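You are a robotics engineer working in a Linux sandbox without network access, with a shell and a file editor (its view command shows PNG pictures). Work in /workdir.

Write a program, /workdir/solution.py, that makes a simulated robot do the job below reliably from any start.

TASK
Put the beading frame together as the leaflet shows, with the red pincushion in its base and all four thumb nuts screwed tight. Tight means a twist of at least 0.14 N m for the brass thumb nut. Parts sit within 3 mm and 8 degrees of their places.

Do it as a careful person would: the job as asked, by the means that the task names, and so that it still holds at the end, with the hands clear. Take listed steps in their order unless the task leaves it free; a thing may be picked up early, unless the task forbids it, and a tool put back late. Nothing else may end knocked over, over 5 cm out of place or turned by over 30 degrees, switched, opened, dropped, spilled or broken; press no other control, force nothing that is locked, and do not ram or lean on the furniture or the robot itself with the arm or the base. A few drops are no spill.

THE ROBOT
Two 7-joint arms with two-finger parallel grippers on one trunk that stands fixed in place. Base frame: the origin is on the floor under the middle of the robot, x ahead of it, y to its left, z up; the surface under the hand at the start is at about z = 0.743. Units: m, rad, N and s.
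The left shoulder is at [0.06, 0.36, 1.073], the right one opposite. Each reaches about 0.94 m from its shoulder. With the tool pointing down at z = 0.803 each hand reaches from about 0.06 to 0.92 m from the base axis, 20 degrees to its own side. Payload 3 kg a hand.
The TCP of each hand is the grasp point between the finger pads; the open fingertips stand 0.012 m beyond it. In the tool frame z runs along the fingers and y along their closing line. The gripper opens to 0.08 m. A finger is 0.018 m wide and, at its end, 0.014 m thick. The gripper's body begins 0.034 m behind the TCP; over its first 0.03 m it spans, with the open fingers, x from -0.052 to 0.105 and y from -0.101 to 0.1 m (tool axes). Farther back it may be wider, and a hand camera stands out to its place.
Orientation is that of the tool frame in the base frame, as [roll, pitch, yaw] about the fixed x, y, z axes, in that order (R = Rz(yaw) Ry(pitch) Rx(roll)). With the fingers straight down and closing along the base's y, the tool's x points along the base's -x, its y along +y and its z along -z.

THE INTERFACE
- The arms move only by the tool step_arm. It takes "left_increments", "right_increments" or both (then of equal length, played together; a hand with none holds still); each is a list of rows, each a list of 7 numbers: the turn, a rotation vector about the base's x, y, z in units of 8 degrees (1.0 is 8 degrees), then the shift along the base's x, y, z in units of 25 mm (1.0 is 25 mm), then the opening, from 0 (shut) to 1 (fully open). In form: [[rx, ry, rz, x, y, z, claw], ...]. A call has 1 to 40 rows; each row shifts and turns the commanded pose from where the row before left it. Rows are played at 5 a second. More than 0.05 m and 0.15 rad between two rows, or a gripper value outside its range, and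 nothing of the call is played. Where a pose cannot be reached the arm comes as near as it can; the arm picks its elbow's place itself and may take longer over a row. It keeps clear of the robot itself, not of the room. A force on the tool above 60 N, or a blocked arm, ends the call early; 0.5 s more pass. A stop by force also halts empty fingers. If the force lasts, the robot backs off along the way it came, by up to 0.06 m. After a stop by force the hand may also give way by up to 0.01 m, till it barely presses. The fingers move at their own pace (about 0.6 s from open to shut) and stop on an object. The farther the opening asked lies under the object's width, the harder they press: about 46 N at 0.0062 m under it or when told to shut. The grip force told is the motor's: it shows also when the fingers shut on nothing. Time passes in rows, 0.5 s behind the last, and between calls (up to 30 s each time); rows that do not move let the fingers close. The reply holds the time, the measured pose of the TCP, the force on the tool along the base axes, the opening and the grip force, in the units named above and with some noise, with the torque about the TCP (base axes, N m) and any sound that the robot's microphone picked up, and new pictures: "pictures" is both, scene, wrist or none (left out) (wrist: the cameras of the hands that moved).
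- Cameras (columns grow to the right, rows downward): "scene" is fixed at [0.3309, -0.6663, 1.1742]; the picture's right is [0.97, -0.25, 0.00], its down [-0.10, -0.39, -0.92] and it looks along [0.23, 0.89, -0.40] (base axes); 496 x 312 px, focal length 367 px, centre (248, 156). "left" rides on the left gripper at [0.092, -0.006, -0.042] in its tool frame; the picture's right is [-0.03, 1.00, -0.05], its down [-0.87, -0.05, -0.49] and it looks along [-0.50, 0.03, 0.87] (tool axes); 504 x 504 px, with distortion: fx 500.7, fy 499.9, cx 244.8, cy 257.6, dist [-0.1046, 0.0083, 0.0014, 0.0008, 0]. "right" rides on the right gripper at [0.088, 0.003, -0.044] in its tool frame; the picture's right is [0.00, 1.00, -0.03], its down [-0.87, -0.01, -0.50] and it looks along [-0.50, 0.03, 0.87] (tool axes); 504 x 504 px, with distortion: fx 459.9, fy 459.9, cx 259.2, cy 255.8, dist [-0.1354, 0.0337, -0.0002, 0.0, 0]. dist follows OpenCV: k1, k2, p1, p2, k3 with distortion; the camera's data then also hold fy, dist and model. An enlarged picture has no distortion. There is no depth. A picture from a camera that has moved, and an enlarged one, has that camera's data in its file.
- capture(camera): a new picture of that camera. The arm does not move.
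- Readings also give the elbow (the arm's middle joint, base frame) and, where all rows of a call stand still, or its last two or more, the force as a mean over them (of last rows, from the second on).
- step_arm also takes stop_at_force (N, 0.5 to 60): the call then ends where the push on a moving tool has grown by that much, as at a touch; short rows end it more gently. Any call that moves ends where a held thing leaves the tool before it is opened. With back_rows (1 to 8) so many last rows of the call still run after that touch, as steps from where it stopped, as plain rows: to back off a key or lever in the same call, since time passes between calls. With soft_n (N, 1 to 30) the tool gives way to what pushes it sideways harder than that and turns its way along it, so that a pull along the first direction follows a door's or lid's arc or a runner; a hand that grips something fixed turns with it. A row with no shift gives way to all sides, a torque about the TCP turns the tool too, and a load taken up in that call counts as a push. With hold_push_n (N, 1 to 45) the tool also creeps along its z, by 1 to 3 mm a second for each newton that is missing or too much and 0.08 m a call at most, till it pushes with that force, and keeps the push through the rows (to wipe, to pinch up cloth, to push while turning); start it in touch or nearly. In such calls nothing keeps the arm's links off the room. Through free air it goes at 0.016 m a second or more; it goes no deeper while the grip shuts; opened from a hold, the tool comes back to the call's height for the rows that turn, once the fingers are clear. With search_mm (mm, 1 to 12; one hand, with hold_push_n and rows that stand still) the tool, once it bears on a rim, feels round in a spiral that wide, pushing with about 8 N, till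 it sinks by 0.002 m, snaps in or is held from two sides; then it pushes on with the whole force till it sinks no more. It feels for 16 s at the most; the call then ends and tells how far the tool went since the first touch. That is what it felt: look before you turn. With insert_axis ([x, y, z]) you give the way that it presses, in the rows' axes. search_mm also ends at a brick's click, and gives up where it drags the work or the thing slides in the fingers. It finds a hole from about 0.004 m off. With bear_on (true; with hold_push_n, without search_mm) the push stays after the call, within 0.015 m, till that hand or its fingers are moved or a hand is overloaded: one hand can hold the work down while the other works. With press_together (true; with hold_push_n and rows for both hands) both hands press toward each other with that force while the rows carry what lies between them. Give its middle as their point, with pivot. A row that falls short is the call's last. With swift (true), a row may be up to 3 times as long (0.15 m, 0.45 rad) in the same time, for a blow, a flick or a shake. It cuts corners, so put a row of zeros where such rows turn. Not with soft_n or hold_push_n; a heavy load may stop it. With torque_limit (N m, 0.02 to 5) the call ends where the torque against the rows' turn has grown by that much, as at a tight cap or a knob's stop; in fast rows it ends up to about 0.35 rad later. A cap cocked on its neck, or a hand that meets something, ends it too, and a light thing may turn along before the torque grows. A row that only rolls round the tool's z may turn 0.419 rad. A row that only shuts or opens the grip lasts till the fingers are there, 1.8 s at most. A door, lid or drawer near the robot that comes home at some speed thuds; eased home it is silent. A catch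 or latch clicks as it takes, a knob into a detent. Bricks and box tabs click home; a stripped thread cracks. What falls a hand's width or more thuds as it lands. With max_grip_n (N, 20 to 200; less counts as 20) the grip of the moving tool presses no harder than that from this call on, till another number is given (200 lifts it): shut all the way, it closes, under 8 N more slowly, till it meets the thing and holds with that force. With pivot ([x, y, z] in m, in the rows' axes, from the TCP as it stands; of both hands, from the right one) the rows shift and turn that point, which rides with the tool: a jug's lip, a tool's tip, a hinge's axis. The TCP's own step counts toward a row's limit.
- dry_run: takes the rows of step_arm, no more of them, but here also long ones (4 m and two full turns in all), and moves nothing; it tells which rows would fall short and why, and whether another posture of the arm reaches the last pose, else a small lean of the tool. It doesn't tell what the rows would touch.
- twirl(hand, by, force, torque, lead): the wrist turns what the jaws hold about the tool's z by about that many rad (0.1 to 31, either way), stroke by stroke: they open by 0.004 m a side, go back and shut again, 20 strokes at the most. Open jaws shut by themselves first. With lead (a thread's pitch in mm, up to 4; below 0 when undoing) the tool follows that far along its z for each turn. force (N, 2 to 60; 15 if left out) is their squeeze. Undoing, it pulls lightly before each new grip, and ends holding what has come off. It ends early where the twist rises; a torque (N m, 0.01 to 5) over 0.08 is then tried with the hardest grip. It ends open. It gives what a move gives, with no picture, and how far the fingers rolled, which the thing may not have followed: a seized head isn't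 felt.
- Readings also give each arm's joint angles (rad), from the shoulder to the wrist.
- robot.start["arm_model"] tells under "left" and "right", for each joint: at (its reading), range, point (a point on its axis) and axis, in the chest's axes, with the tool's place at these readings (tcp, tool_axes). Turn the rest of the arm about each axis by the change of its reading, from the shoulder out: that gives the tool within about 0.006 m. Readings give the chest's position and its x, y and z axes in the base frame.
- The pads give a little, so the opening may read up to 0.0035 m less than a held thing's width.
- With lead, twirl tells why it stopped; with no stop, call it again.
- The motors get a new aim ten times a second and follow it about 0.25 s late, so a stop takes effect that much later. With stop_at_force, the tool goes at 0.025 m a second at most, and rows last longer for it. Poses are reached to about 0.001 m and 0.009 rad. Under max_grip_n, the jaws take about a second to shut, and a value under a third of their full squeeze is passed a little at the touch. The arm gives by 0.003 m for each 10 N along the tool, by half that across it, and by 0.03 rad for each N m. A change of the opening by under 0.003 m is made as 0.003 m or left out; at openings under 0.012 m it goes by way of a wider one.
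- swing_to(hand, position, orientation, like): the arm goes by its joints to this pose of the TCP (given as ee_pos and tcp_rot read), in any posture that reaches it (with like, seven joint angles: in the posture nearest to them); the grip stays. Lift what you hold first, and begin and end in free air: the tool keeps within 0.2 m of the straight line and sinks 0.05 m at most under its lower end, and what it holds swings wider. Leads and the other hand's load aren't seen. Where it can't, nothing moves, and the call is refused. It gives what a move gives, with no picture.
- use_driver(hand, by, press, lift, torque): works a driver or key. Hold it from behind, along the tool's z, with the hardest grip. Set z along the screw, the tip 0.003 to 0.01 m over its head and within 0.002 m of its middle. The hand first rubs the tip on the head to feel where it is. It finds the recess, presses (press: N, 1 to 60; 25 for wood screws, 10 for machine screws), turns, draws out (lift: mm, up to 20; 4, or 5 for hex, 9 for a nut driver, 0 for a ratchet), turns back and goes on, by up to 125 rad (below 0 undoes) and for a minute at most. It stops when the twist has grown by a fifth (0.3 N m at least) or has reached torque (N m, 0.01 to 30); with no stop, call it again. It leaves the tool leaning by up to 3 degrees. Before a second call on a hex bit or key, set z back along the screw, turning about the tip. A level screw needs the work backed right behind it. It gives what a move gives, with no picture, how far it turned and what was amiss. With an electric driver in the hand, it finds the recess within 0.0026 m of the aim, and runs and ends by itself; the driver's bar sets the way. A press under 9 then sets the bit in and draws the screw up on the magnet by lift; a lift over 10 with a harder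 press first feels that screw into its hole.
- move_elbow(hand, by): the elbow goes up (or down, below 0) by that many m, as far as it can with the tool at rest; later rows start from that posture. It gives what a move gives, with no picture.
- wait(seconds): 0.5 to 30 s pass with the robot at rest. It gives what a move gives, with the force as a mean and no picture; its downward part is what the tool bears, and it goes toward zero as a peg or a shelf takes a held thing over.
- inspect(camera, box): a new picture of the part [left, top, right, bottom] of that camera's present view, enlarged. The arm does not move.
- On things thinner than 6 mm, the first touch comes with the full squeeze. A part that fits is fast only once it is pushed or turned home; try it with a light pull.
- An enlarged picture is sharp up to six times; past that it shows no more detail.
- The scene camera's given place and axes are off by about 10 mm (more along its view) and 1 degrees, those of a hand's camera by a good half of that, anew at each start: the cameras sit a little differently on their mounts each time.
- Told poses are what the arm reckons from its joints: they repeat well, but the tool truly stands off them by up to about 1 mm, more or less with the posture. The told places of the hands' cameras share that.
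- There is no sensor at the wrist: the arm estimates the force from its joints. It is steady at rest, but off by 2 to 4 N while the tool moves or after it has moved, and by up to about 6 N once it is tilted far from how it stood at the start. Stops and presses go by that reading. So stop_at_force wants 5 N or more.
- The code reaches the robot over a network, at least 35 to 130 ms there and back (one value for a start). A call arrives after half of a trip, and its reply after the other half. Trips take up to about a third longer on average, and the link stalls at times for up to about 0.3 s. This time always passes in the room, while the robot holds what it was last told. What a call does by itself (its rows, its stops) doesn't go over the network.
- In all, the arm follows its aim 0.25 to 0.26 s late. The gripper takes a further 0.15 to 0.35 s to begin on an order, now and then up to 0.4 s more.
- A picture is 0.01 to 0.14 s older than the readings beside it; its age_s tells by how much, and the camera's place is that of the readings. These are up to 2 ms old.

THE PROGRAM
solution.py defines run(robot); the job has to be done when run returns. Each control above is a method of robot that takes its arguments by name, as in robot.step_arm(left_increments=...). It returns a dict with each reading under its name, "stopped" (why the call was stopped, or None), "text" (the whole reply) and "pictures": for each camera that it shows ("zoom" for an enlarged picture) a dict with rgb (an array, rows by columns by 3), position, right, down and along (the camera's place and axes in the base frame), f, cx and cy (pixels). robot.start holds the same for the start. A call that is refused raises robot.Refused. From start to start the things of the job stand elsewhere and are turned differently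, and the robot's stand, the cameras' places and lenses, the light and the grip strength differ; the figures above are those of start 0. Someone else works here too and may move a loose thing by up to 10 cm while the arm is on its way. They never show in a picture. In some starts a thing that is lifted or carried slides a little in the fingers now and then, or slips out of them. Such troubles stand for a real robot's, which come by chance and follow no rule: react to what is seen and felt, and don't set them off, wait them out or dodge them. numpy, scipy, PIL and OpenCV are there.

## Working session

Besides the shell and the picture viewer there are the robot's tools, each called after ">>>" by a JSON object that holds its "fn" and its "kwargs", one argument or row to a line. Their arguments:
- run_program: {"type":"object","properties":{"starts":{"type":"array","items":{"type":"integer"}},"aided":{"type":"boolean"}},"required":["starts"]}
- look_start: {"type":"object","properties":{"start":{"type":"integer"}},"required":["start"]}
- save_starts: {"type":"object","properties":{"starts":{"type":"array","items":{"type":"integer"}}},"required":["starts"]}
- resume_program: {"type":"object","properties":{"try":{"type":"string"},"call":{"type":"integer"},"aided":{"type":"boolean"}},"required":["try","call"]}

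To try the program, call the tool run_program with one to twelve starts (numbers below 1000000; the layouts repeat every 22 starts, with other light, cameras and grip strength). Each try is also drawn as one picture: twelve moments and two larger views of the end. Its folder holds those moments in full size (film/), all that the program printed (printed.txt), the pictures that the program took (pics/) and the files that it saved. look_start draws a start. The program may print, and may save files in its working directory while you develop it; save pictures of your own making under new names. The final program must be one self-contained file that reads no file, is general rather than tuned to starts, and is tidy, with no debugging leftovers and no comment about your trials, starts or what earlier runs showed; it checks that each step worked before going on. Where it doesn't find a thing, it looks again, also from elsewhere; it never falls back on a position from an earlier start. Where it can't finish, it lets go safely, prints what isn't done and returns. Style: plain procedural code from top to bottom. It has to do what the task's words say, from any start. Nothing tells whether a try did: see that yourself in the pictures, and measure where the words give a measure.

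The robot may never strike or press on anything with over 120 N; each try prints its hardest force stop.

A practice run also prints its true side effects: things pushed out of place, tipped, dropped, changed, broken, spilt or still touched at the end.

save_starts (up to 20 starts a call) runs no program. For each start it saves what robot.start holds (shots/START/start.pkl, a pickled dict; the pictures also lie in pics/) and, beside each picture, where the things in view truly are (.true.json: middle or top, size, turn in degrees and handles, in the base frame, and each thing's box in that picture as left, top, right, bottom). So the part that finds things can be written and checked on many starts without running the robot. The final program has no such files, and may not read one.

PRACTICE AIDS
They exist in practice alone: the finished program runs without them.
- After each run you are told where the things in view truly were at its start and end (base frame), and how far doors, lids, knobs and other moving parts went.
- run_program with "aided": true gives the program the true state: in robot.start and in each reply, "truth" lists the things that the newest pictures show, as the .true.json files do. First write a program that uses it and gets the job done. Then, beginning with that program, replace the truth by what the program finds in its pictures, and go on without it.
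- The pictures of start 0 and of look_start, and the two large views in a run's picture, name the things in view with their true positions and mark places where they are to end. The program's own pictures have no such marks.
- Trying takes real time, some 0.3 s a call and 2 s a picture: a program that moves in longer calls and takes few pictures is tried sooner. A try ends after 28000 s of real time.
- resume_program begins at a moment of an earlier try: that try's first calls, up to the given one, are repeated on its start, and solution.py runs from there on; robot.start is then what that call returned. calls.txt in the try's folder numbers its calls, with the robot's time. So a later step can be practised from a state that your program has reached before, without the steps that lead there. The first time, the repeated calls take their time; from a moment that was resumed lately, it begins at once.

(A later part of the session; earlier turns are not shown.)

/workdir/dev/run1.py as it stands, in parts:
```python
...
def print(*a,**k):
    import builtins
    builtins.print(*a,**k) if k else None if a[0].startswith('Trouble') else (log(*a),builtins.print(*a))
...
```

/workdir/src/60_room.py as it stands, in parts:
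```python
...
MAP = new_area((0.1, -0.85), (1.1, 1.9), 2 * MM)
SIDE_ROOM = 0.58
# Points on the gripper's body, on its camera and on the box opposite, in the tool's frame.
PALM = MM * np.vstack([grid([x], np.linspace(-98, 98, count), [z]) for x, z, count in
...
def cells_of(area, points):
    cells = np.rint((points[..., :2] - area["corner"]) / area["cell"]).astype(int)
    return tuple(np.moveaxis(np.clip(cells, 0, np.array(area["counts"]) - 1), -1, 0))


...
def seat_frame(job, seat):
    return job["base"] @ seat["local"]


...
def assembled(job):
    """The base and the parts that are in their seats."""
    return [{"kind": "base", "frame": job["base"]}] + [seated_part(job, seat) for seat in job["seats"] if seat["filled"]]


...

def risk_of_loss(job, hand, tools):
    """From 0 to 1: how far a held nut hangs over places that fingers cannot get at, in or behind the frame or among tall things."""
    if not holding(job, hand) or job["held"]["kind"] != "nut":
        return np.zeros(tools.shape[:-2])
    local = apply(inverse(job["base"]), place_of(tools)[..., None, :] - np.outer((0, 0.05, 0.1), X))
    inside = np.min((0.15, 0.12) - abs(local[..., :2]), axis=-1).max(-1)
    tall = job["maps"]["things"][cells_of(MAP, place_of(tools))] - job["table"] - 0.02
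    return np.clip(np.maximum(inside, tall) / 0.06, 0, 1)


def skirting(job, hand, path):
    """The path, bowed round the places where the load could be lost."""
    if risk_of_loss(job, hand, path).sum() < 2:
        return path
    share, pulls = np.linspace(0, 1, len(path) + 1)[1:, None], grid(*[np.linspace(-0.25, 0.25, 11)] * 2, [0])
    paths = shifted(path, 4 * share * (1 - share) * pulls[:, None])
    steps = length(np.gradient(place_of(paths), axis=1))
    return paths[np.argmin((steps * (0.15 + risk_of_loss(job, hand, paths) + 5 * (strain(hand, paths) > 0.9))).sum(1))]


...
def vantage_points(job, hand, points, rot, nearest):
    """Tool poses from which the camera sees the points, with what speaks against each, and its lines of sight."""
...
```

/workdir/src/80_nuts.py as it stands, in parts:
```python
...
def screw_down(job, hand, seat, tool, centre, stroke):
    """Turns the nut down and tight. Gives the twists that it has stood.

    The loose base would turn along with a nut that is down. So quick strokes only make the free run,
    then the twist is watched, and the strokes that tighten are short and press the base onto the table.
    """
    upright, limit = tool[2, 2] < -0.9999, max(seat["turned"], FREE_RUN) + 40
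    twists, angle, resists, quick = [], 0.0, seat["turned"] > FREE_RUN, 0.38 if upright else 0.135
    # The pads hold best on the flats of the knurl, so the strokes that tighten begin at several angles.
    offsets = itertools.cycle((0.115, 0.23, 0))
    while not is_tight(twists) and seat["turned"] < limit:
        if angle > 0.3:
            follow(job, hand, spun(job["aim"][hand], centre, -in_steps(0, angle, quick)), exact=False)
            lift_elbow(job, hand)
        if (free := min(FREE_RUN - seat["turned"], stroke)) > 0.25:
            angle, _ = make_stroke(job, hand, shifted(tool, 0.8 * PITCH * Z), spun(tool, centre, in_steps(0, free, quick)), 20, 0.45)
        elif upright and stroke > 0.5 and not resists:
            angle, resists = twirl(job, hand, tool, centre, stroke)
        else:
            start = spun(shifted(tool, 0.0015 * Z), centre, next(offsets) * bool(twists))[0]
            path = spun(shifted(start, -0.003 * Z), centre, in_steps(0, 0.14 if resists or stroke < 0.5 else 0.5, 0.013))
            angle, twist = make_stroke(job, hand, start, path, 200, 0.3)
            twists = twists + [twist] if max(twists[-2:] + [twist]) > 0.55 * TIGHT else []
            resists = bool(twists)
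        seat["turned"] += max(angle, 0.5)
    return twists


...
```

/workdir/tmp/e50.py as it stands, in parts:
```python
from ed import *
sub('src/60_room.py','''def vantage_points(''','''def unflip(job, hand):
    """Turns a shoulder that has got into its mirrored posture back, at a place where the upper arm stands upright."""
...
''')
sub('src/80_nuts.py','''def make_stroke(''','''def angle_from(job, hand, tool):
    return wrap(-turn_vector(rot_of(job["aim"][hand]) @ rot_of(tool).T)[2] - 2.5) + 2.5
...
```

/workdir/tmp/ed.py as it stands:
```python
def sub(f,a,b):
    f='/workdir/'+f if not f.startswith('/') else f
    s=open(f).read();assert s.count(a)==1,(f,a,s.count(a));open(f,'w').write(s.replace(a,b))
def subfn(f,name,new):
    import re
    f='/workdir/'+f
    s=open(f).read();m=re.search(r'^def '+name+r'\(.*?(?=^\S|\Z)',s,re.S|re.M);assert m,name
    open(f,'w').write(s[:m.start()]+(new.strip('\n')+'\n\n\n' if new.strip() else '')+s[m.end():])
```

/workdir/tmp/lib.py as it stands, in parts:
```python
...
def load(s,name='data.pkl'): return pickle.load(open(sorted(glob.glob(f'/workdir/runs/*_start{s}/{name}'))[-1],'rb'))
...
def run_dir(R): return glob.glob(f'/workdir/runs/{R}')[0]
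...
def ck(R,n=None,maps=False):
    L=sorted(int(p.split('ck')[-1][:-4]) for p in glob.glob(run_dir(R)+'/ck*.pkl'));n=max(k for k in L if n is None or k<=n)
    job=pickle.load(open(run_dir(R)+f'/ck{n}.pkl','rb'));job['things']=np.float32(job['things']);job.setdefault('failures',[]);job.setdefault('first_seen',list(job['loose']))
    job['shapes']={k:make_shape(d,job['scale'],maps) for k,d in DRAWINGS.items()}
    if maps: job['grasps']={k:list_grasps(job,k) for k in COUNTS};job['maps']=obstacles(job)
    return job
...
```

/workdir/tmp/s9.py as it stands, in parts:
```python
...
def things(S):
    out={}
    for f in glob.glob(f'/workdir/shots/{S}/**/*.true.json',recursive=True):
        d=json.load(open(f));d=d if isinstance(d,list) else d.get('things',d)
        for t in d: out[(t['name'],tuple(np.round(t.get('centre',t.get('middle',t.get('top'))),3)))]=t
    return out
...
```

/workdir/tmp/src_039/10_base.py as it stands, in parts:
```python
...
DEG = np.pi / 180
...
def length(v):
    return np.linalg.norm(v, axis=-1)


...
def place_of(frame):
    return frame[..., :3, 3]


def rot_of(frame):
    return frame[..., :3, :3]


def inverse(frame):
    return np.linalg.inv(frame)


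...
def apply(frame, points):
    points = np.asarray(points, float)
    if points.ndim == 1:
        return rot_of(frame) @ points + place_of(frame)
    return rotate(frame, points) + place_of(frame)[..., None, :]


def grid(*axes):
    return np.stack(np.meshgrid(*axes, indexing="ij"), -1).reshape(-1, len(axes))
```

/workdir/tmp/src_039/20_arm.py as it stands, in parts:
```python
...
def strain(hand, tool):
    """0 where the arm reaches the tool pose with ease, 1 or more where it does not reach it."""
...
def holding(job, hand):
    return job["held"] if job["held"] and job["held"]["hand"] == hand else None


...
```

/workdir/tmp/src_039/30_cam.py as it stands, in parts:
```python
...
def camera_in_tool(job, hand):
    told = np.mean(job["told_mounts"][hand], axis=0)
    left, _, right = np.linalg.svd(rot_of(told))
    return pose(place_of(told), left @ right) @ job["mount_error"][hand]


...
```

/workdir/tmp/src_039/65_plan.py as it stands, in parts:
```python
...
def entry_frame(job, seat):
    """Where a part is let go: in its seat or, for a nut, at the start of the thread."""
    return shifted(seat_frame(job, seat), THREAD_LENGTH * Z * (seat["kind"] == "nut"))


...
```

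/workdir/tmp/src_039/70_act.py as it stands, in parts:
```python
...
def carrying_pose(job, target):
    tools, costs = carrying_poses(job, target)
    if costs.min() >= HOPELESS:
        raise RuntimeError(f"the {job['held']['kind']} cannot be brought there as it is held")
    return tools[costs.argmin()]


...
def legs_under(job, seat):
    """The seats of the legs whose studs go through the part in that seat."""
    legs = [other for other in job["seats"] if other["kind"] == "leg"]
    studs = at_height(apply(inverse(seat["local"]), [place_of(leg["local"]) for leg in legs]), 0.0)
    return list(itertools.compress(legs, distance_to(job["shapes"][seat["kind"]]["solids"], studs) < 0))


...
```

View /workdir/runs/048_start142/film.png

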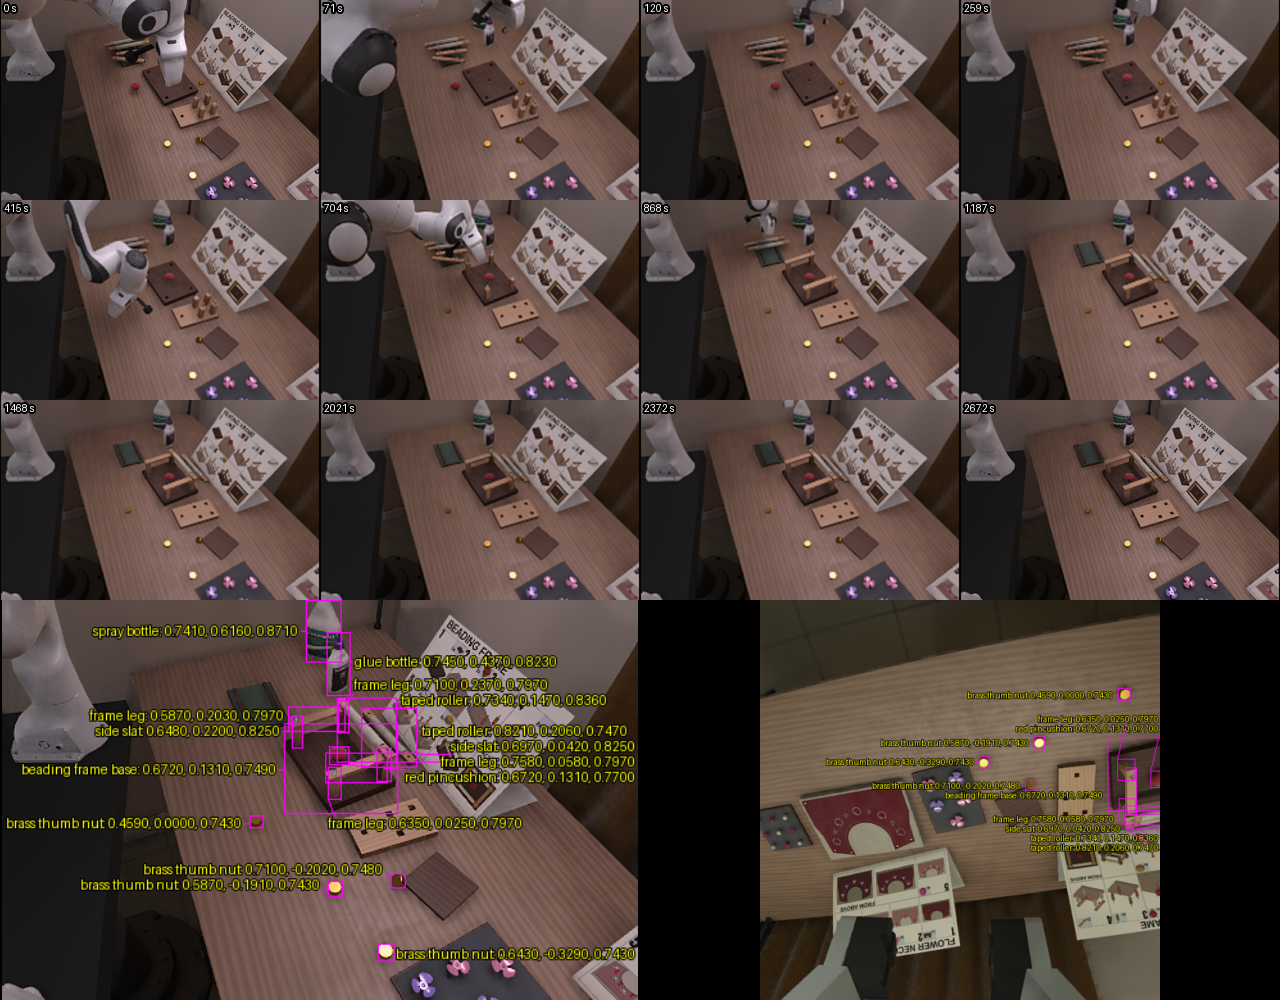

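```bash
cd /workdir && cat > tmp/e1.py <<'E'
from ed import *
sub('src/60_room.py','''    """From 0 to 1: how far a held nut hangs over places that fingers cannot get at, in or behind the frame or among tall things."""
    if not holding(job, hand) or job["held"]["kind"] != "nut":
        return np.zeros(tools.shape[:-2])
    local = apply(inverse(job["base"]), place_of(tools)[..., None, :] - np.outer((0, 0.05, 0.1), X))
''','''    """From 0 to 1: how far the load hangs over places where fingers could not get at it, in or behind the frame or among tall things."""
    if not holding(job, hand):
        return np.zeros(tools.shape[:-2])
    behind = (0, 0.05, 0.1) if job["held"]["kind"] == "nut" else (0.17,)
    local = apply(inverse(job["base"]), place_of(tools)[..., None, :] - np.outer(behind, X))
''')
sub('src/60_room.py','''    return paths[np.argmin((steps * (0.15 + risk_of_loss(job, hand, paths) + 5 * (strain(hand, paths) > 0.9))).sum(1))]
''','''    unfit = (strain(hand, paths) > 0.9) | (paths[..., 0, 3] < FRONT_ROOM)
    return paths[np.argmin((steps * (0.15 + risk_of_loss(job, hand, paths) + 5 * unfit)).sum(1))]
''')
sub('src/60_room.py','SIDE_ROOM = 0.58\n','SIDE_ROOM, FRONT_ROOM = 0.58, 0.38\n')
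sub('src/80_nuts.py','0.14 if resists or stroke < 0.5 else 0.5, 0.013','0.14 if resists or stroke < 0.5 else 0.35, 0.013')
E
cat tmp/ed.py; PYTHONPATH=tmp python3 tmp/e1.py
cat > tmp/edge.py <<'E'
import json,glob
xs=[]
for d in sorted(glob.glob('/workdir/shots/*')):
    m=9;b=0
    for f in glob.glob(d+'/pics/*.true.json'):
        for t in json.load(open(f))['things']:
            p=t['centre']
            if p[2]>.7: m=min(m,p[0])
            if 'base' in t['name']: b=p[0]
    xs.append((round(m,2),round(b,2)))
print(xs)
E
python3 tmp/edge.py
```

```text
def sub(f,a,b):
    f='/workdir/'+f if not f.startswith('/') else f
    s=open(f).read();assert s.count(a)==1,(f,a,s.count(a));open(f,'w').write(s.replace(a,b))
def subfn(f,name,new):
    import re
    f='/workdir/'+f
    s=open(f).read();m=re.search(r'^def '+name+r'\(.*?(?=^\S|\Z)',s,re.S|re.M);assert m,name
    open(f,'w').write(s[:m.start()]+(new.strip('\n')+'\n\n\n' if new.strip() else '')+s[m.end():])
[(0.48, 0), (0.41, 0), (0.5, 0.67), (0.48, 0.58), (0.51, 0.72), (0.46, 0), (0.51, 0), (0.33, 0), (0.55, 0.75), (9, 0), (0.52, 0.7), (0.58, 0), (0.49, 0), (0.46, 0.68), (0.53, 0.66), (0.48, 0), (0.41, 0.65), (0.64, 0), (0.5, 0.68), (9, 0), (0.53, 0), (0.55, 0.68), (0.35, 0), (0.57, 0), (0.55, 0.66), (0.55, 0.68), (0.57, 0), (0.57, 0), (0.42, 0), (0.55, 0.68), (0.52, 0), (0.57, 0)]
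```

```bash
cd /workdir && sed -i 's/FRONT_ROOM = 0.58, 0.38/FRONT_ROOM = 0.58, 0.35/' src/60_room.py && cat > tmp/vchk.py <<'E'
from lib import *
import lib
new=lib.risk_of_loss
def old(job,hand,tools): return new(job,hand,tools)*(job['held']['kind']=='nut')
for R in sys.argv[1:]:
  for n in sorted(int(p.split('ck')[-1][:-4]) for p in glob.glob(run_dir(R)+'/ck*.pkl')):
    j=pickle.load(open(run_dir(R)+f'/ck{n}.pkl','rb'));h=j['held']
    if not h or h['kind'] in('nut','cushion') or h['stopover'] or not h['seat']: continue
    job=ck(R,n,True);h=job['held'];seat=h['seat'];hand=h['hand']
    try: rot=rot_of(carrying_pose(job,entry_frame(job,seat)))
    except RuntimeError: continue
    box=grid(*[(-.02,.02)]*3)
    if h['kind']=='leg': G=[place_of(seat_frame(job,seat))+box*[1,1,.2]];near=.16
    else: G=[apply(seat_frame(job,l),.075*Z)+box for l in legs_under(job,seat)];near=.22
    out=''
    for f in(old,new):
        lib.risk_of_loss=f
        T,m,S=vantage_points(job,hand,np.vstack(G),rot,near);m0=m-1.5*f(job,hand,T);c=[]
        for _ in range(2):
            c.insert(0,m.argmin());m=m+2.5*np.exp(-length(S-S[c[0]])/.3)
        eyes=place_of(T[c]@camera_in_tool(job,hand))
        out+=' | sep %.0f d %s mis %s risk %s'%(np.arccos(S[c[0]]@S[c[1]])/DEG,length(eyes-np.vstack(G).mean(0)).round(2),m0[c].round(1),new(job,hand,T[c]).round(1))
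    print(R[-3:],h['kind'][:4],out)
E
cd tmp; python3 vchk.py 048_start142 048_start16 048_start305 048_start274
```

```text
142 leg  | sep 31 d [0.16 0.16] mis [0.9 0.8] risk [0.5 0.5] | sep 38 d [0.23 0.23] mis [1.4 1.1] risk [0. 0.]
142 leg  | sep 30 d [0.16 0.16] mis [0.7 0.7] risk [0.  0.3] | sep 36 d [0.23 0.16] mis [1.  0.7] risk [0. 0.]
142 leg  | sep 29 d [0.19 0.16] mis [0.8 0.7] risk [0. 0.] | sep 29 d [0.19 0.16] mis [0.8 0.7] risk [0. 0.]
142 leg  | sep 31 d [0.16 0.16] mis [1.1 0.9] risk [0. 0.] | sep 31 d [0.16 0.16] mis [1.1 0.9] risk [0. 0.]
142 slat  | sep 18 d [0.32 0.32] mis [1.3 1.2] risk [0. 0.] | sep 18 d [0.32 0.32] mis [1.3 1.2] risk [0. 0.]
142 slat  | sep 48 d [0.48 0.32] mis [1.8 1.1] risk [0.  0.1] | sep 42 d [0.48 0.32] mis [1.8 1.1] risk [0. 0.]
142 roll  | sep 39 d [0.38 0.22] mis [2.7 2.5] risk [0. 1.] | sep 41 d [0.32 0.38] mis [3.  2.7] risk [0. 0.]
142 roll  | sep 75 d [0.22 0.48] mis [3.7 3.3] risk [0. 0.] | sep 75 d [0.22 0.48] mis [3.7 3.3] risk [0. 0.]
t16 leg  | sep 31 d [0.16 0.16] mis [0.7 0.7] risk [0.7 0.7] | sep 22 d [0.28 0.23] mis [1.3 1. ] risk [0. 0.]
t16 leg  | sep 31 d [0.16 0.16] mis [0.7 0.7] risk [0. 0.] | sep 31 d [0.16 0.16] mis [0.7 0.7] risk [0. 0.]
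t16 leg  | sep 25 d [0.16 0.16] mis [0.7 0.7] risk [0. 0.] | sep 25 d [0.16 0.16] mis [0.7 0.7] risk [0. 0.]
t16 leg  | sep 34 d [0.16 0.16] mis [0.7 0.7] risk [0. 0.] | sep 34 d [0.16 0.16] mis [0.7 0.7] risk [0. 0.]
t16 slat  | sep 45 d [0.32 0.38] mis [1.5 1.5] risk [0. 0.] | sep 45 d [0.32 0.38] mis [1.5 1.5] risk [0. 0.]
t16 slat  | sep 46 d [0.32 0.38] mis [1.5 1.5] risk [0. 0.] | sep 46 d [0.32 0.38] mis [1.5 1.5] risk [0. 0.]
t16 roll  | sep 61 d [0.22 0.48] mis [2.9 1.8] risk [0.6 0. ] | sep 24 d [0.32 0.48] mis [2.6 1.8] risk [0. 0.]
t16 roll  | sep 46 d [0.26 0.39] mis [2.2 1.7] risk [0.2 0. ] | sep 39 d [0.26 0.39] mis [2.3 1.7] risk [0. 0.]
305 leg  | sep 22 d [0.19 0.16] mis [1.  0.7] risk [0.  0.5] | sep 24 d [0.19 0.19] mis [0.8 0.8] risk [0. 0.]
305 leg  | sep 22 d [0.19 0.16] mis [0.8 0.7] risk [0. 0.] | sep 22 d [0.19 0.16] mis [0.8 0.7] risk [0. 0.]
305 leg  | sep 28 d [0.16 0.16] mis [0.7 0.7] risk [0. 0.] | sep 28 d [0.16 0.16] mis [0.7 0.7] risk [0. 0.]
305 leg  | sep 17 d [0.16 0.16] mis [0.8 0.7] risk [0. 0.] | sep 17 d [0.16 0.16] mis [0.8 0.7] risk [0. 0.]
305 slat  | sep 39 d [0.39 0.22] mis [2.2 0.7] risk [0.1 0. ] | sep 8 d [0.32 0.22] mis [1.  0.7] risk [0. 0.]
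305 slat  | sep 42 d [0.32 0.26] mis [2.  1.6] risk [0. 0.] | sep 42 d [0.32 0.26] mis [2.  1.6] risk [0. 0.]
305 roll  | sep 70 d [0.48 0.39] mis [4.1 3. ] risk [0.  0.2] | sep 54 d [0.48 0.48] mis [4.1 3.3] risk [0. 0.]
305 roll  | sep 70 d [0.48 0.39] mis [4.1 3.1] risk [0.  0.2] | sep 54 d [0.48 0.48] mis [4.1 3.3] risk [0. 0.]
305 roll  | sep 48 d [0.48 0.32] mis [3.1 2.6] risk [0. 0.] | sep 48 d [0.48 0.32] mis [3.1 2.6] risk [0. 0.]
305 roll  | sep 44 d [0.22 0.48] mis [4.  3.6] risk [0. 0.] | sep 44 d [0.22 0.48] mis [4.  3.6] risk [0. 0.]
274 leg  | sep 22 d [0.16 0.16] mis [0.8 0.7] risk [0.2 0.7] | sep 25 d [0.19 0.19] mis [0.8 0.9] risk [0.1 0. ]
274 leg  | sep 31 d [0.16 0.16] mis [0.7 0.7] risk [0.  0.4] | sep 32 d [0.19 0.16] mis [1.  0.7] risk [0. 0.]
274 leg  | sep 28 d [0.16 0.16] mis [0.7 0.7] risk [0. 0.] | sep 28 d [0.16 0.16] mis [0.7 0.7] risk [0. 0.]
274 leg  | sep 32 d [0.19 0.19] mis [0.8 0.8] risk [0. 0.] | sep 32 d [0.19 0.19] mis [0.8 0.8] risk [0. 0.]
274 slat  | sep 46 d [0.32 0.32] mis [1.5 1.3] risk [0. 0.] | sep 46 d [0.32 0.32] mis [1.5 1.3] risk [0. 0.]
274 slat  | sep 31 d [0.26 0.39] mis [2.1 1.5] risk [0. 0.] | sep 31 d [0.26 0.39] mis [2.1 1.5] risk [0. 0.]
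274 roll  | sep 67 d [0.26 0.38] mis [2.6 1.5] risk [1. 0.] | sep 11 d [0.48 0.38] mis [1.5 1.5] risk [0. 0.]
274 roll  | sep 45 d [0.32 0.38] mis [2.  1.5] risk [0.1 0. ] | sep 46 d [0.48 0.38] mis [2.  1.5] risk [0. 0.]
```

```bash
cd /workdir && cat > tmp/e1.py <<'E'
from ed import *
subfn('src/60_room.py','risk_of_loss','''
def risk_of_loss(job, hand, tools):
    """From 0 to 1: how far the load hangs over places where fingers could not get at it: in or behind the frame, or among tall things."""
    held, closed = holding(job, hand), any(part["kind"] == "roller" for part in assembled(job))
    if not held or not (closed or held["kind"] == "nut"):
        return np.zeros(tools.shape[:-2])
    behind = (0, 0.05, 0.1) if held["kind"] == "nut" else (0.17,)
    local = apply(inverse(job["base"]), place_of(tools)[..., None, :] - np.outer(behind, X))
    inside = np.min((0.15, 0.12) - abs(local[..., :2]), axis=-1).max(-1)
    tall = job["maps"]["things"][cells_of(MAP, place_of(tools))] - job["table"] - 0.02
    return np.clip(np.maximum(inside, tall) / 0.06, 0, 1)
''')
E
PYTHONPATH=tmp python3 tmp/e1.py; grep -n "travel(\|look_at(\|skirting(" src/*.py | grep -v "^src/70\|^src/80"; sed -n '/^def park/,/^def /p' src/*.py | head -30; ./build.sh; awk 'length>138' solution.py; python3 -m pyflakes solution.py 2>&1 | head; cd tmp; python3 vchk.py 048_start142 048_start16 | grep roll
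```

```text
src/60_room.py:190:def skirting(job, hand, path):
src/60_room.py:201:def travel(job, hand, goal):
src/60_room.py:207:        across = within_reach(hand, skirting(job, hand, tool_path(hand, *ends)), EASY_SPAN)
src/60_room.py:228:        travel(job, hand, pose([0.57, 0.3 * SIDE[hand], 1.2], DOWN))
src/60_room.py:253:def look_at(job, hand, groups, rot, count, nearest=0.16):
src/60_room.py:265:            travel(job, hand, tool)
def parked(job, hand):
    return job["aim"][hand][2, 3] > 1.45


def park(job, hand):
python3.13: No module named pyflakes
142 roll  | sep 39 d [0.38 0.22] mis [2.7 2.5] risk [0. 0.] | sep 39 d [0.38 0.22] mis [2.7 2.5] risk [0. 0.]
142 roll  | sep 75 d [0.22 0.48] mis [3.7 3.3] risk [0. 0.] | sep 75 d [0.22 0.48] mis [3.7 3.3] risk [0. 0.]
t16 roll  | sep 61 d [0.22 0.48] mis [2.9 1.8] risk [0. 0.] | sep 61 d [0.22 0.48] mis [2.9 1.8] risk [0. 0.]
t16 roll  | sep 46 d [0.26 0.39] mis [2.2 1.7] risk [0.2 0. ] | sep 39 d [0.26 0.39] mis [2.3 1.7] risk [0. 0.]
```

```bash
cd /workdir && awk '$1>=595 && $1<=690' runs/048_start142/log.txt | cut -c1-200; awk '$1>=645 && $1<=672' runs/048_start142/detail.txt | cut -c1-220
```

```text
599   hold [-0.7 -0.3  0.1] [-0.7  0.5 -0.3] 0.81 w 0.0207
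608    ! heard: thud
608    ! stopped in row 2 (left hand): the held thing left the tool; the commanded pose is now the measured one
608 TROUBLE RuntimeError('the roller left the fingers')
629 stock [671.8 130.3 761.3] 0.9750 [('r', 76), ('r', 74), ('n', 75), ('n', 69), ('n', 60), ('n', 58)]
641   examine roller [ 0.3  0.5 -0.3] tilt 180 0.71
641 TAKE roller left [521.3 426.6 770.9] cost 0.5 tilt 7 open 35 
652   hold [ 0.   0.1 -0.3] [-0. -0.  0.] 0.90 w 0.021
666   seat [733.3 147.2 835.3] [ 0.3  0.2 -0.2] [ 0.  0. -0.] 0.50 0.63 tilt 8
671   hold [-0.  -0.1  0.1] [ 0.  0. -0.] 0.88 w 0.021
678   lower [0.6 0.2 0.3] [ 0.  -0.4  0.1]
688   sits [ 1.3 -0.4 -1.5] [ 0.1 -0.3  0.1] 0.58 t 1000.3 real 714
646 950.4 step_ l {'left_increments': 2, 'stop_at_force': 10} [521.7 427.  795. ] F [0.1, 0.1, -0.1] T [-0.12, 0.03, -0.1] w 0.0357 j7 -0.086 []
647 951.2 step_ l {'left_increments': 1, 'stop_at_force': 10} [521.6 426.8 795.1] F [0.1, -0.4, -0.5] T [-0.04, 0.03, -0.11] w 0.0357 j7 -0.073 []
648 952.8 step_ l {'left_increments': 1, 'stop_at_force': 10} [521.2 426.5 771. ] F [-0.1, -0.1, 0.3] T [0.12, 0.02, -0.19] w 0.0357 j7 -0.084 []
649 954.0 step_ l {'left_increments': 1, 'max_grip_n': 200} [521.3 426.5 770.9] F [0.1, -0.2, 0.3] T [0.12, 0.03, -0.19] w 0.021 j7 -0.084 []
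650 955.8 step_ l {'left_increments': 6} [520.6 426.5 831.3] F [0.9, 0.7, -2.3] T [0.04, 0.19, -0.14] w 0.021 j7 -0.056 []
653 959.6 step_ l {'left_increments': 6} [617.9 266.5 903. ] F [0.6, 0.7, -2.3] T [0.04, 0.05, -0.18] w 0.021 j7 0.599 []
654 961.4 step_ l {'left_increments': 6} [713.9 106.8 974.7] F [-0.7, 1.6, -1.1] T [-0.22, -0.02, -0.09] w 0.021 j7 1.234 []
658 965.0 step_ l {'left_increments': 6} [ 733.9  161.2 1012.2] F [0.2, 1.0, -2.2] T [-0.06, 0.05, -0.01] w 0.021 j7 0.623 []
659 966.8 step_ l {'left_increments': 6} [ 752.5  215.4 1049.5] F [0.0, 0.1, -2.3] T [-0.1, -0.08, -0.08] w 0.021 j7 -0.009 []
660 968.6 step_ l {'left_increments': 6} [ 771.4  268.4 1086.7] F [-1.3, 1.0, -0.9] T [-0.15, -0.04, -0.06] w 0.021 j7 -0.634 []
661 970.4 step_ l {'left_increments': 6} [ 791.6  323.8 1123.7] F [-0.5, 0.9, -1.3] T [-0.18, -0.22, -0.08] w 0.021 j7 -1.264 []
662 971.5 swing l {'hand': 'left', 'position': [0.7905512840643603, 0.32301799875611215, 1.1246577024398616], 'orientation': [2.8303510774290745, 0.20513486206941334, 1.8287616392557715], 'like': [0.032799228817448844, 0
663 973.3 step_ l {'left_increments': 6} [ 809.4  376.8 1161.8] F [-1.9, 0.6, -2.0] T [-0.12, -0.3, 0.0] w 0.021 j7 -1.922 []
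667 976.9 step_ l {'left_increments': 6} [ 768.5  252.3 1018.9] F [0.4, 1.6, -1.0] T [-0.17, -0.06, -0.06] w 0.021 j7 -1.358 []
668 978.5 step_ l {'left_increments': 5} [734.1 147.8 900.8] F [0.7, -0.1, -1.5] T [0.13, 0.16, -0.2] w 0.021 j7 -0.901 []
669 979.3 step_ l {'left_increments': 1} [734.1 147.2 880.6] F [0.5, -1.0, 0.5] T [0.18, 0.16, -0.08] w 0.021 j7 -0.89 []
672 982.4 step_ l {'left_increments': 1, 'stop_at_force': 8} [734.3 147.2 859.6] F [0.6, -0.4, -0.7] T [0.09, 0.12, -0.03] w 0.021 j7 -0.885 []
```

```bash
cd /workdir && awk '$1>=595 && $1<=609' runs/048_start142/detail.txt | cut -c1-170; grep -l "left the tool" runs/*/log.txt | while read f; do d=$(dirname $f); grep -h "left the tool" $d/detail.txt | grep -v '^##' | cut -c1-90 | sed "s|^|$(basename $d) |"; grep -h "left the fingers" $f; done
```

```text
595 872.9 step_ l {'left_increments': 1, 'stop_at_force': 10} [501.9 466.3 771. ] F [1.8, -0.5, 0.2] T [0.01, 0.23, -0.09] w 0.0309 j7 -0.061 []
596 874.1 step_ l {'left_increments': 1, 'max_grip_n': 200} [502.7 466.5 771.1] F [1.3, -0.5, -0.6] T [0.01, 0.16, -0.11] w 0.0207 j7 -0.061 []
597 876.0 step_ l {'left_increments': 6} [502.3 466.5 831.8] F [1.2, -0.9, -2.2] T [0.03, 0.34, -0.12] w 0.0207 j7 -0.063 []
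600 879.4 step_ l {'left_increments': 5} [540.1 359.8 935.2] F [1.3, 0.6, -1.8] T [-0.04, 0.35, -0.13] w 0.0207 j7 -0.271 []
601 881.0 step_ l {'left_increments': 5} [ 577.2  253.4 1038.2] F [1.1, 0.0, -1.6] T [-0.02, 0.27, -0.07] w 0.0207 j7 -0.56 []
602 882.2 swing l {'hand': 'left', 'position': [0.5776932264612515, 0.2536392424488362, 1.0376491173911921], 'orientation': [-3.1348796450530405, -0.25964722960498876, 2.
603 883.7 step_ l {'left_increments': 4} [ 607.8  168.9 1121. ] F [1.0, 0.3, -2.0] T [0.15, 0.28, -0.13] w 0.0207 j7 -0.848 []
607 887.5 step_ l {'left_increments': 7} [ 795.7  199.5 1017.4] F [1.3, -0.1, -0.9] T [0.02, 0.18, -0.05] w 0.0207 j7 -1.014 []
608 888.7 step_ l {'left_increments': 2} [801.3 197.5 956.3] F [0.8, 1.3, -0.6] T [-0.12, 0.21, -0.05] w 0.0 j7 -0.988 ['heard: thud', 'stopped in row 2 (left hand): the 
609 889.8 step_ l {'left_increments': 2} [ 794.1  198.7 1015.2] F [1.2, 0.7, -1.3] T [0.06, 0.17, -0.05] w 0.0801 j7 -1.009 []
013_start5 115 203.9 step_ l {'left_increments': 7} [ 348.2 -281.3 1081.8] F [-0.2, -0.5, -1.1] T [0.
115 TROUBLE the cushion left the fingers
021_start10 858 1275.7 step_ l {'left_increments': 32, 'torque_limit': 0.45} [719.7 234.2 859.3] F [1.
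022_start10 726 1059.8 step_ r {'right_increments': 20} [ 638.1 -144.6 1030.7] F [-0.3, 0.3, 2.1] T [-
726 TROUBLE RuntimeError('the nut left the fingers')
022_start7 305 482.9 step_ l {'left_increments': 27} [570.3  26.1 926.4] F [-1.8, -1.5, -1.5] T [0.07
305 TROUBLE RuntimeError('the leg left the fingers')
026_start13 372 566.8 step_ r {'right_increments': 33} [ 473.    45.3 1081.9] F [-1.1, 1.0, 2.2] T [-0
183 TROUBLE RuntimeError('the leg left the fingers')
372 TROUBLE RuntimeError('the leg left the fingers')
029_start7 270 429.4 step_ l {'left_increments': 28} [573.6  16.4 883.5] F [-2.0, -1.6, -0.8] T [0.03
270 TROUBLE RuntimeError('the leg left the fingers')
033_start112 690 1121.1 step_ l {'left_increments': 6} [610.6 248.7 876.6] F [0.9, -0.4, -0.8] T [-0.12
132 TROUBLE RuntimeError('the cushion left the fingers')
316 TROUBLE RuntimeError('the leg left the fingers')
690 TROUBLE RuntimeError('the roller left the fingers')
983 TROUBLE RuntimeError('the nut left the fingers')
033_start127 494 818.7 step_ r {'right_increments': 6} [633.5 -97.7 837.2] F [-0.3, 0.4, 0.0] T [-0.06,
136 TROUBLE RuntimeError('the cushion left the fingers')
410 TROUBLE RuntimeError('the leg left the fingers')
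494 TROUBLE RuntimeError('the leg left the fingers')
033_start129 723 1016.3 step_ r {'right_increments': 6} [ 733.5 -364.5  823.1] F [0.9, 0.8, -0.9] T [-0
489 TROUBLE RuntimeError('the slat left the fingers')
723 TROUBLE RuntimeError('the nut left the fingers')
902 TROUBLE RuntimeError('the nut left the fingers')
034_start154 857 1269.0 step_ l {'left_increments': 6} [ 534.7 -237.8  817.6] F [1.7, -0.7, -2.1] T [0.
034_start154 1068 1670.7 step_ l {'left_increments': 24} [487.7  43.5 916.8] F [0.2, 0.2, -1.7] T [0.04
857 TROUBLE RuntimeError('the nut left the fingers')
1068 TROUBLE RuntimeError('the nut left the fingers')
038_start264 307 465.0 step_ l {'left_increments': 9} [632.6 168.7 946.6] F [-2.2, -1.9, 1.2] T [0.19, 
038_start264 823 1236.6 step_ l {'left_increments': 21} [457.3 120.4 909.4] F [-2.1, 1.0, 2.3] T [-0.16
307 TROUBLE RuntimeError('the leg left the fingers')
823 TROUBLE RuntimeError('the nut left the fingers')
043_start301 748 1058.9 step_ l {'left_increments': 6} [617.  391.5 854.7] F [0.5, -0.7, -3.4] T [-0.12
048_start142 148 241.9 step_ l {'left_increments': 3} [657.3 139.8 876. ] F [0.8, -0.9, -1.2] T [0.12, 
048_start142 608 888.7 step_ l {'left_increments': 2} [801.3 197.5 956.3] F [0.8, 1.3, -0.6] T [-0.12, 
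148 TROUBLE RuntimeError('the cushion left the fingers')
608 TROUBLE RuntimeError('the roller left the fingers')
```

```bash
cd /workdir && cat > tmp/e1.py <<'E'
from ed import *
subfn('src/60_room.py','risk_of_loss','''
def risk_of_loss(job, hand, tools):
    """From 0 to 1: how far the load hangs over places where fingers could not get at it: in or behind the frame, or among tall things."""
    behind = {"slat": [0.18], "roller": [0.18], "nut": [0, 0.05, 0.1]}
    if not holding(job, hand) or job["held"]["kind"] not in behind:
        return np.zeros(tools.shape[:-2])
    local = apply(inverse(job["base"]), place_of(tools)[..., None, :] - np.outer(behind[job["held"]["kind"]], X))
    inside = np.min((0.15, 0.12) - abs(local[..., :2]), axis=-1).max(-1)
    tall = job["maps"]["things"][cells_of(MAP, place_of(tools))] - job["table"] - 0.02
    return np.clip(np.maximum(inside, tall) / 0.06, 0, 1)
''')
E
PYTHONPATH=tmp python3 tmp/e1.py; ./build.sh; awk 'length>138' solution.py; cd tmp; python3 vchk.py 048_start142 048_start16 048_start274 048_start301 048_start302 | grep roll; cd ..; grep -n -i "truth\|pickle\|open(\|debug\|start [0-9]" solution.py
```

```text
142 roll  | sep 39 d [0.38 0.22] mis [2.7 2.5] risk [0. 1.] | sep 41 d [0.32 0.38] mis [3.  2.7] risk [0. 0.]
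142 roll  | sep 75 d [0.22 0.48] mis [3.7 3.3] risk [0. 0.] | sep 75 d [0.22 0.48] mis [3.7 3.3] risk [0. 0.]
t16 roll  | sep 61 d [0.22 0.48] mis [2.9 1.8] risk [0.5 0. ] | sep 54 d [0.48 0.48] mis [3.  1.8] risk [0. 0.]
t16 roll  | sep 46 d [0.26 0.39] mis [2.2 1.7] risk [0. 0.] | sep 46 d [0.26 0.39] mis [2.2 1.7] risk [0. 0.]
274 roll  | sep 67 d [0.26 0.38] mis [2.6 1.5] risk [1. 0.] | sep 11 d [0.48 0.38] mis [1.5 1.5] risk [0. 0.]
274 roll  | sep 45 d [0.32 0.38] mis [2.  1.5] risk [0. 0.] | sep 45 d [0.32 0.38] mis [2.  1.5] risk [0. 0.]
301 roll  | sep 46 d [0.32 0.39] mis [1.3 1.2] risk [0. 1.] | sep 45 d [0.39 0.32] mis [1.2 1.3] risk [0.2 0. ]
301 roll  | sep 46 d [0.32 0.38] mis [1.3 1.2] risk [0.  0.7] | sep 45 d [0.26 0.32] mis [1.3 1.3] risk [0. 0.]
302 roll  | sep 69 d [0.26 0.26] mis [2.4 2.3] risk [0. 0.] | sep 69 d [0.26 0.26] mis [2.4 2.3] risk [0. 0.]
302 roll  | sep 11 d [0.26 0.32] mis [1.1 1. ] risk [0. 0.] | sep 11 d [0.26 0.32] mis [1.1 1. ] risk [0. 0.]
```

```bash
cd /workdir && rm -rf tmp/src_049 && cp -r src tmp/src_049 && cp solution.py tmp/solution_049.py && tail -3 solution.py && df -h /workdir | tail -1
```

```text
    for hand in HANDS:
        succeeds(park, job, hand)
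    print(f"Not done: {', '.join(left_to_do(job))}." if left_to_do(job) else "The frame is together and its four nuts are tight.")
/dev/vda        252G   24G   58G  30% /
```

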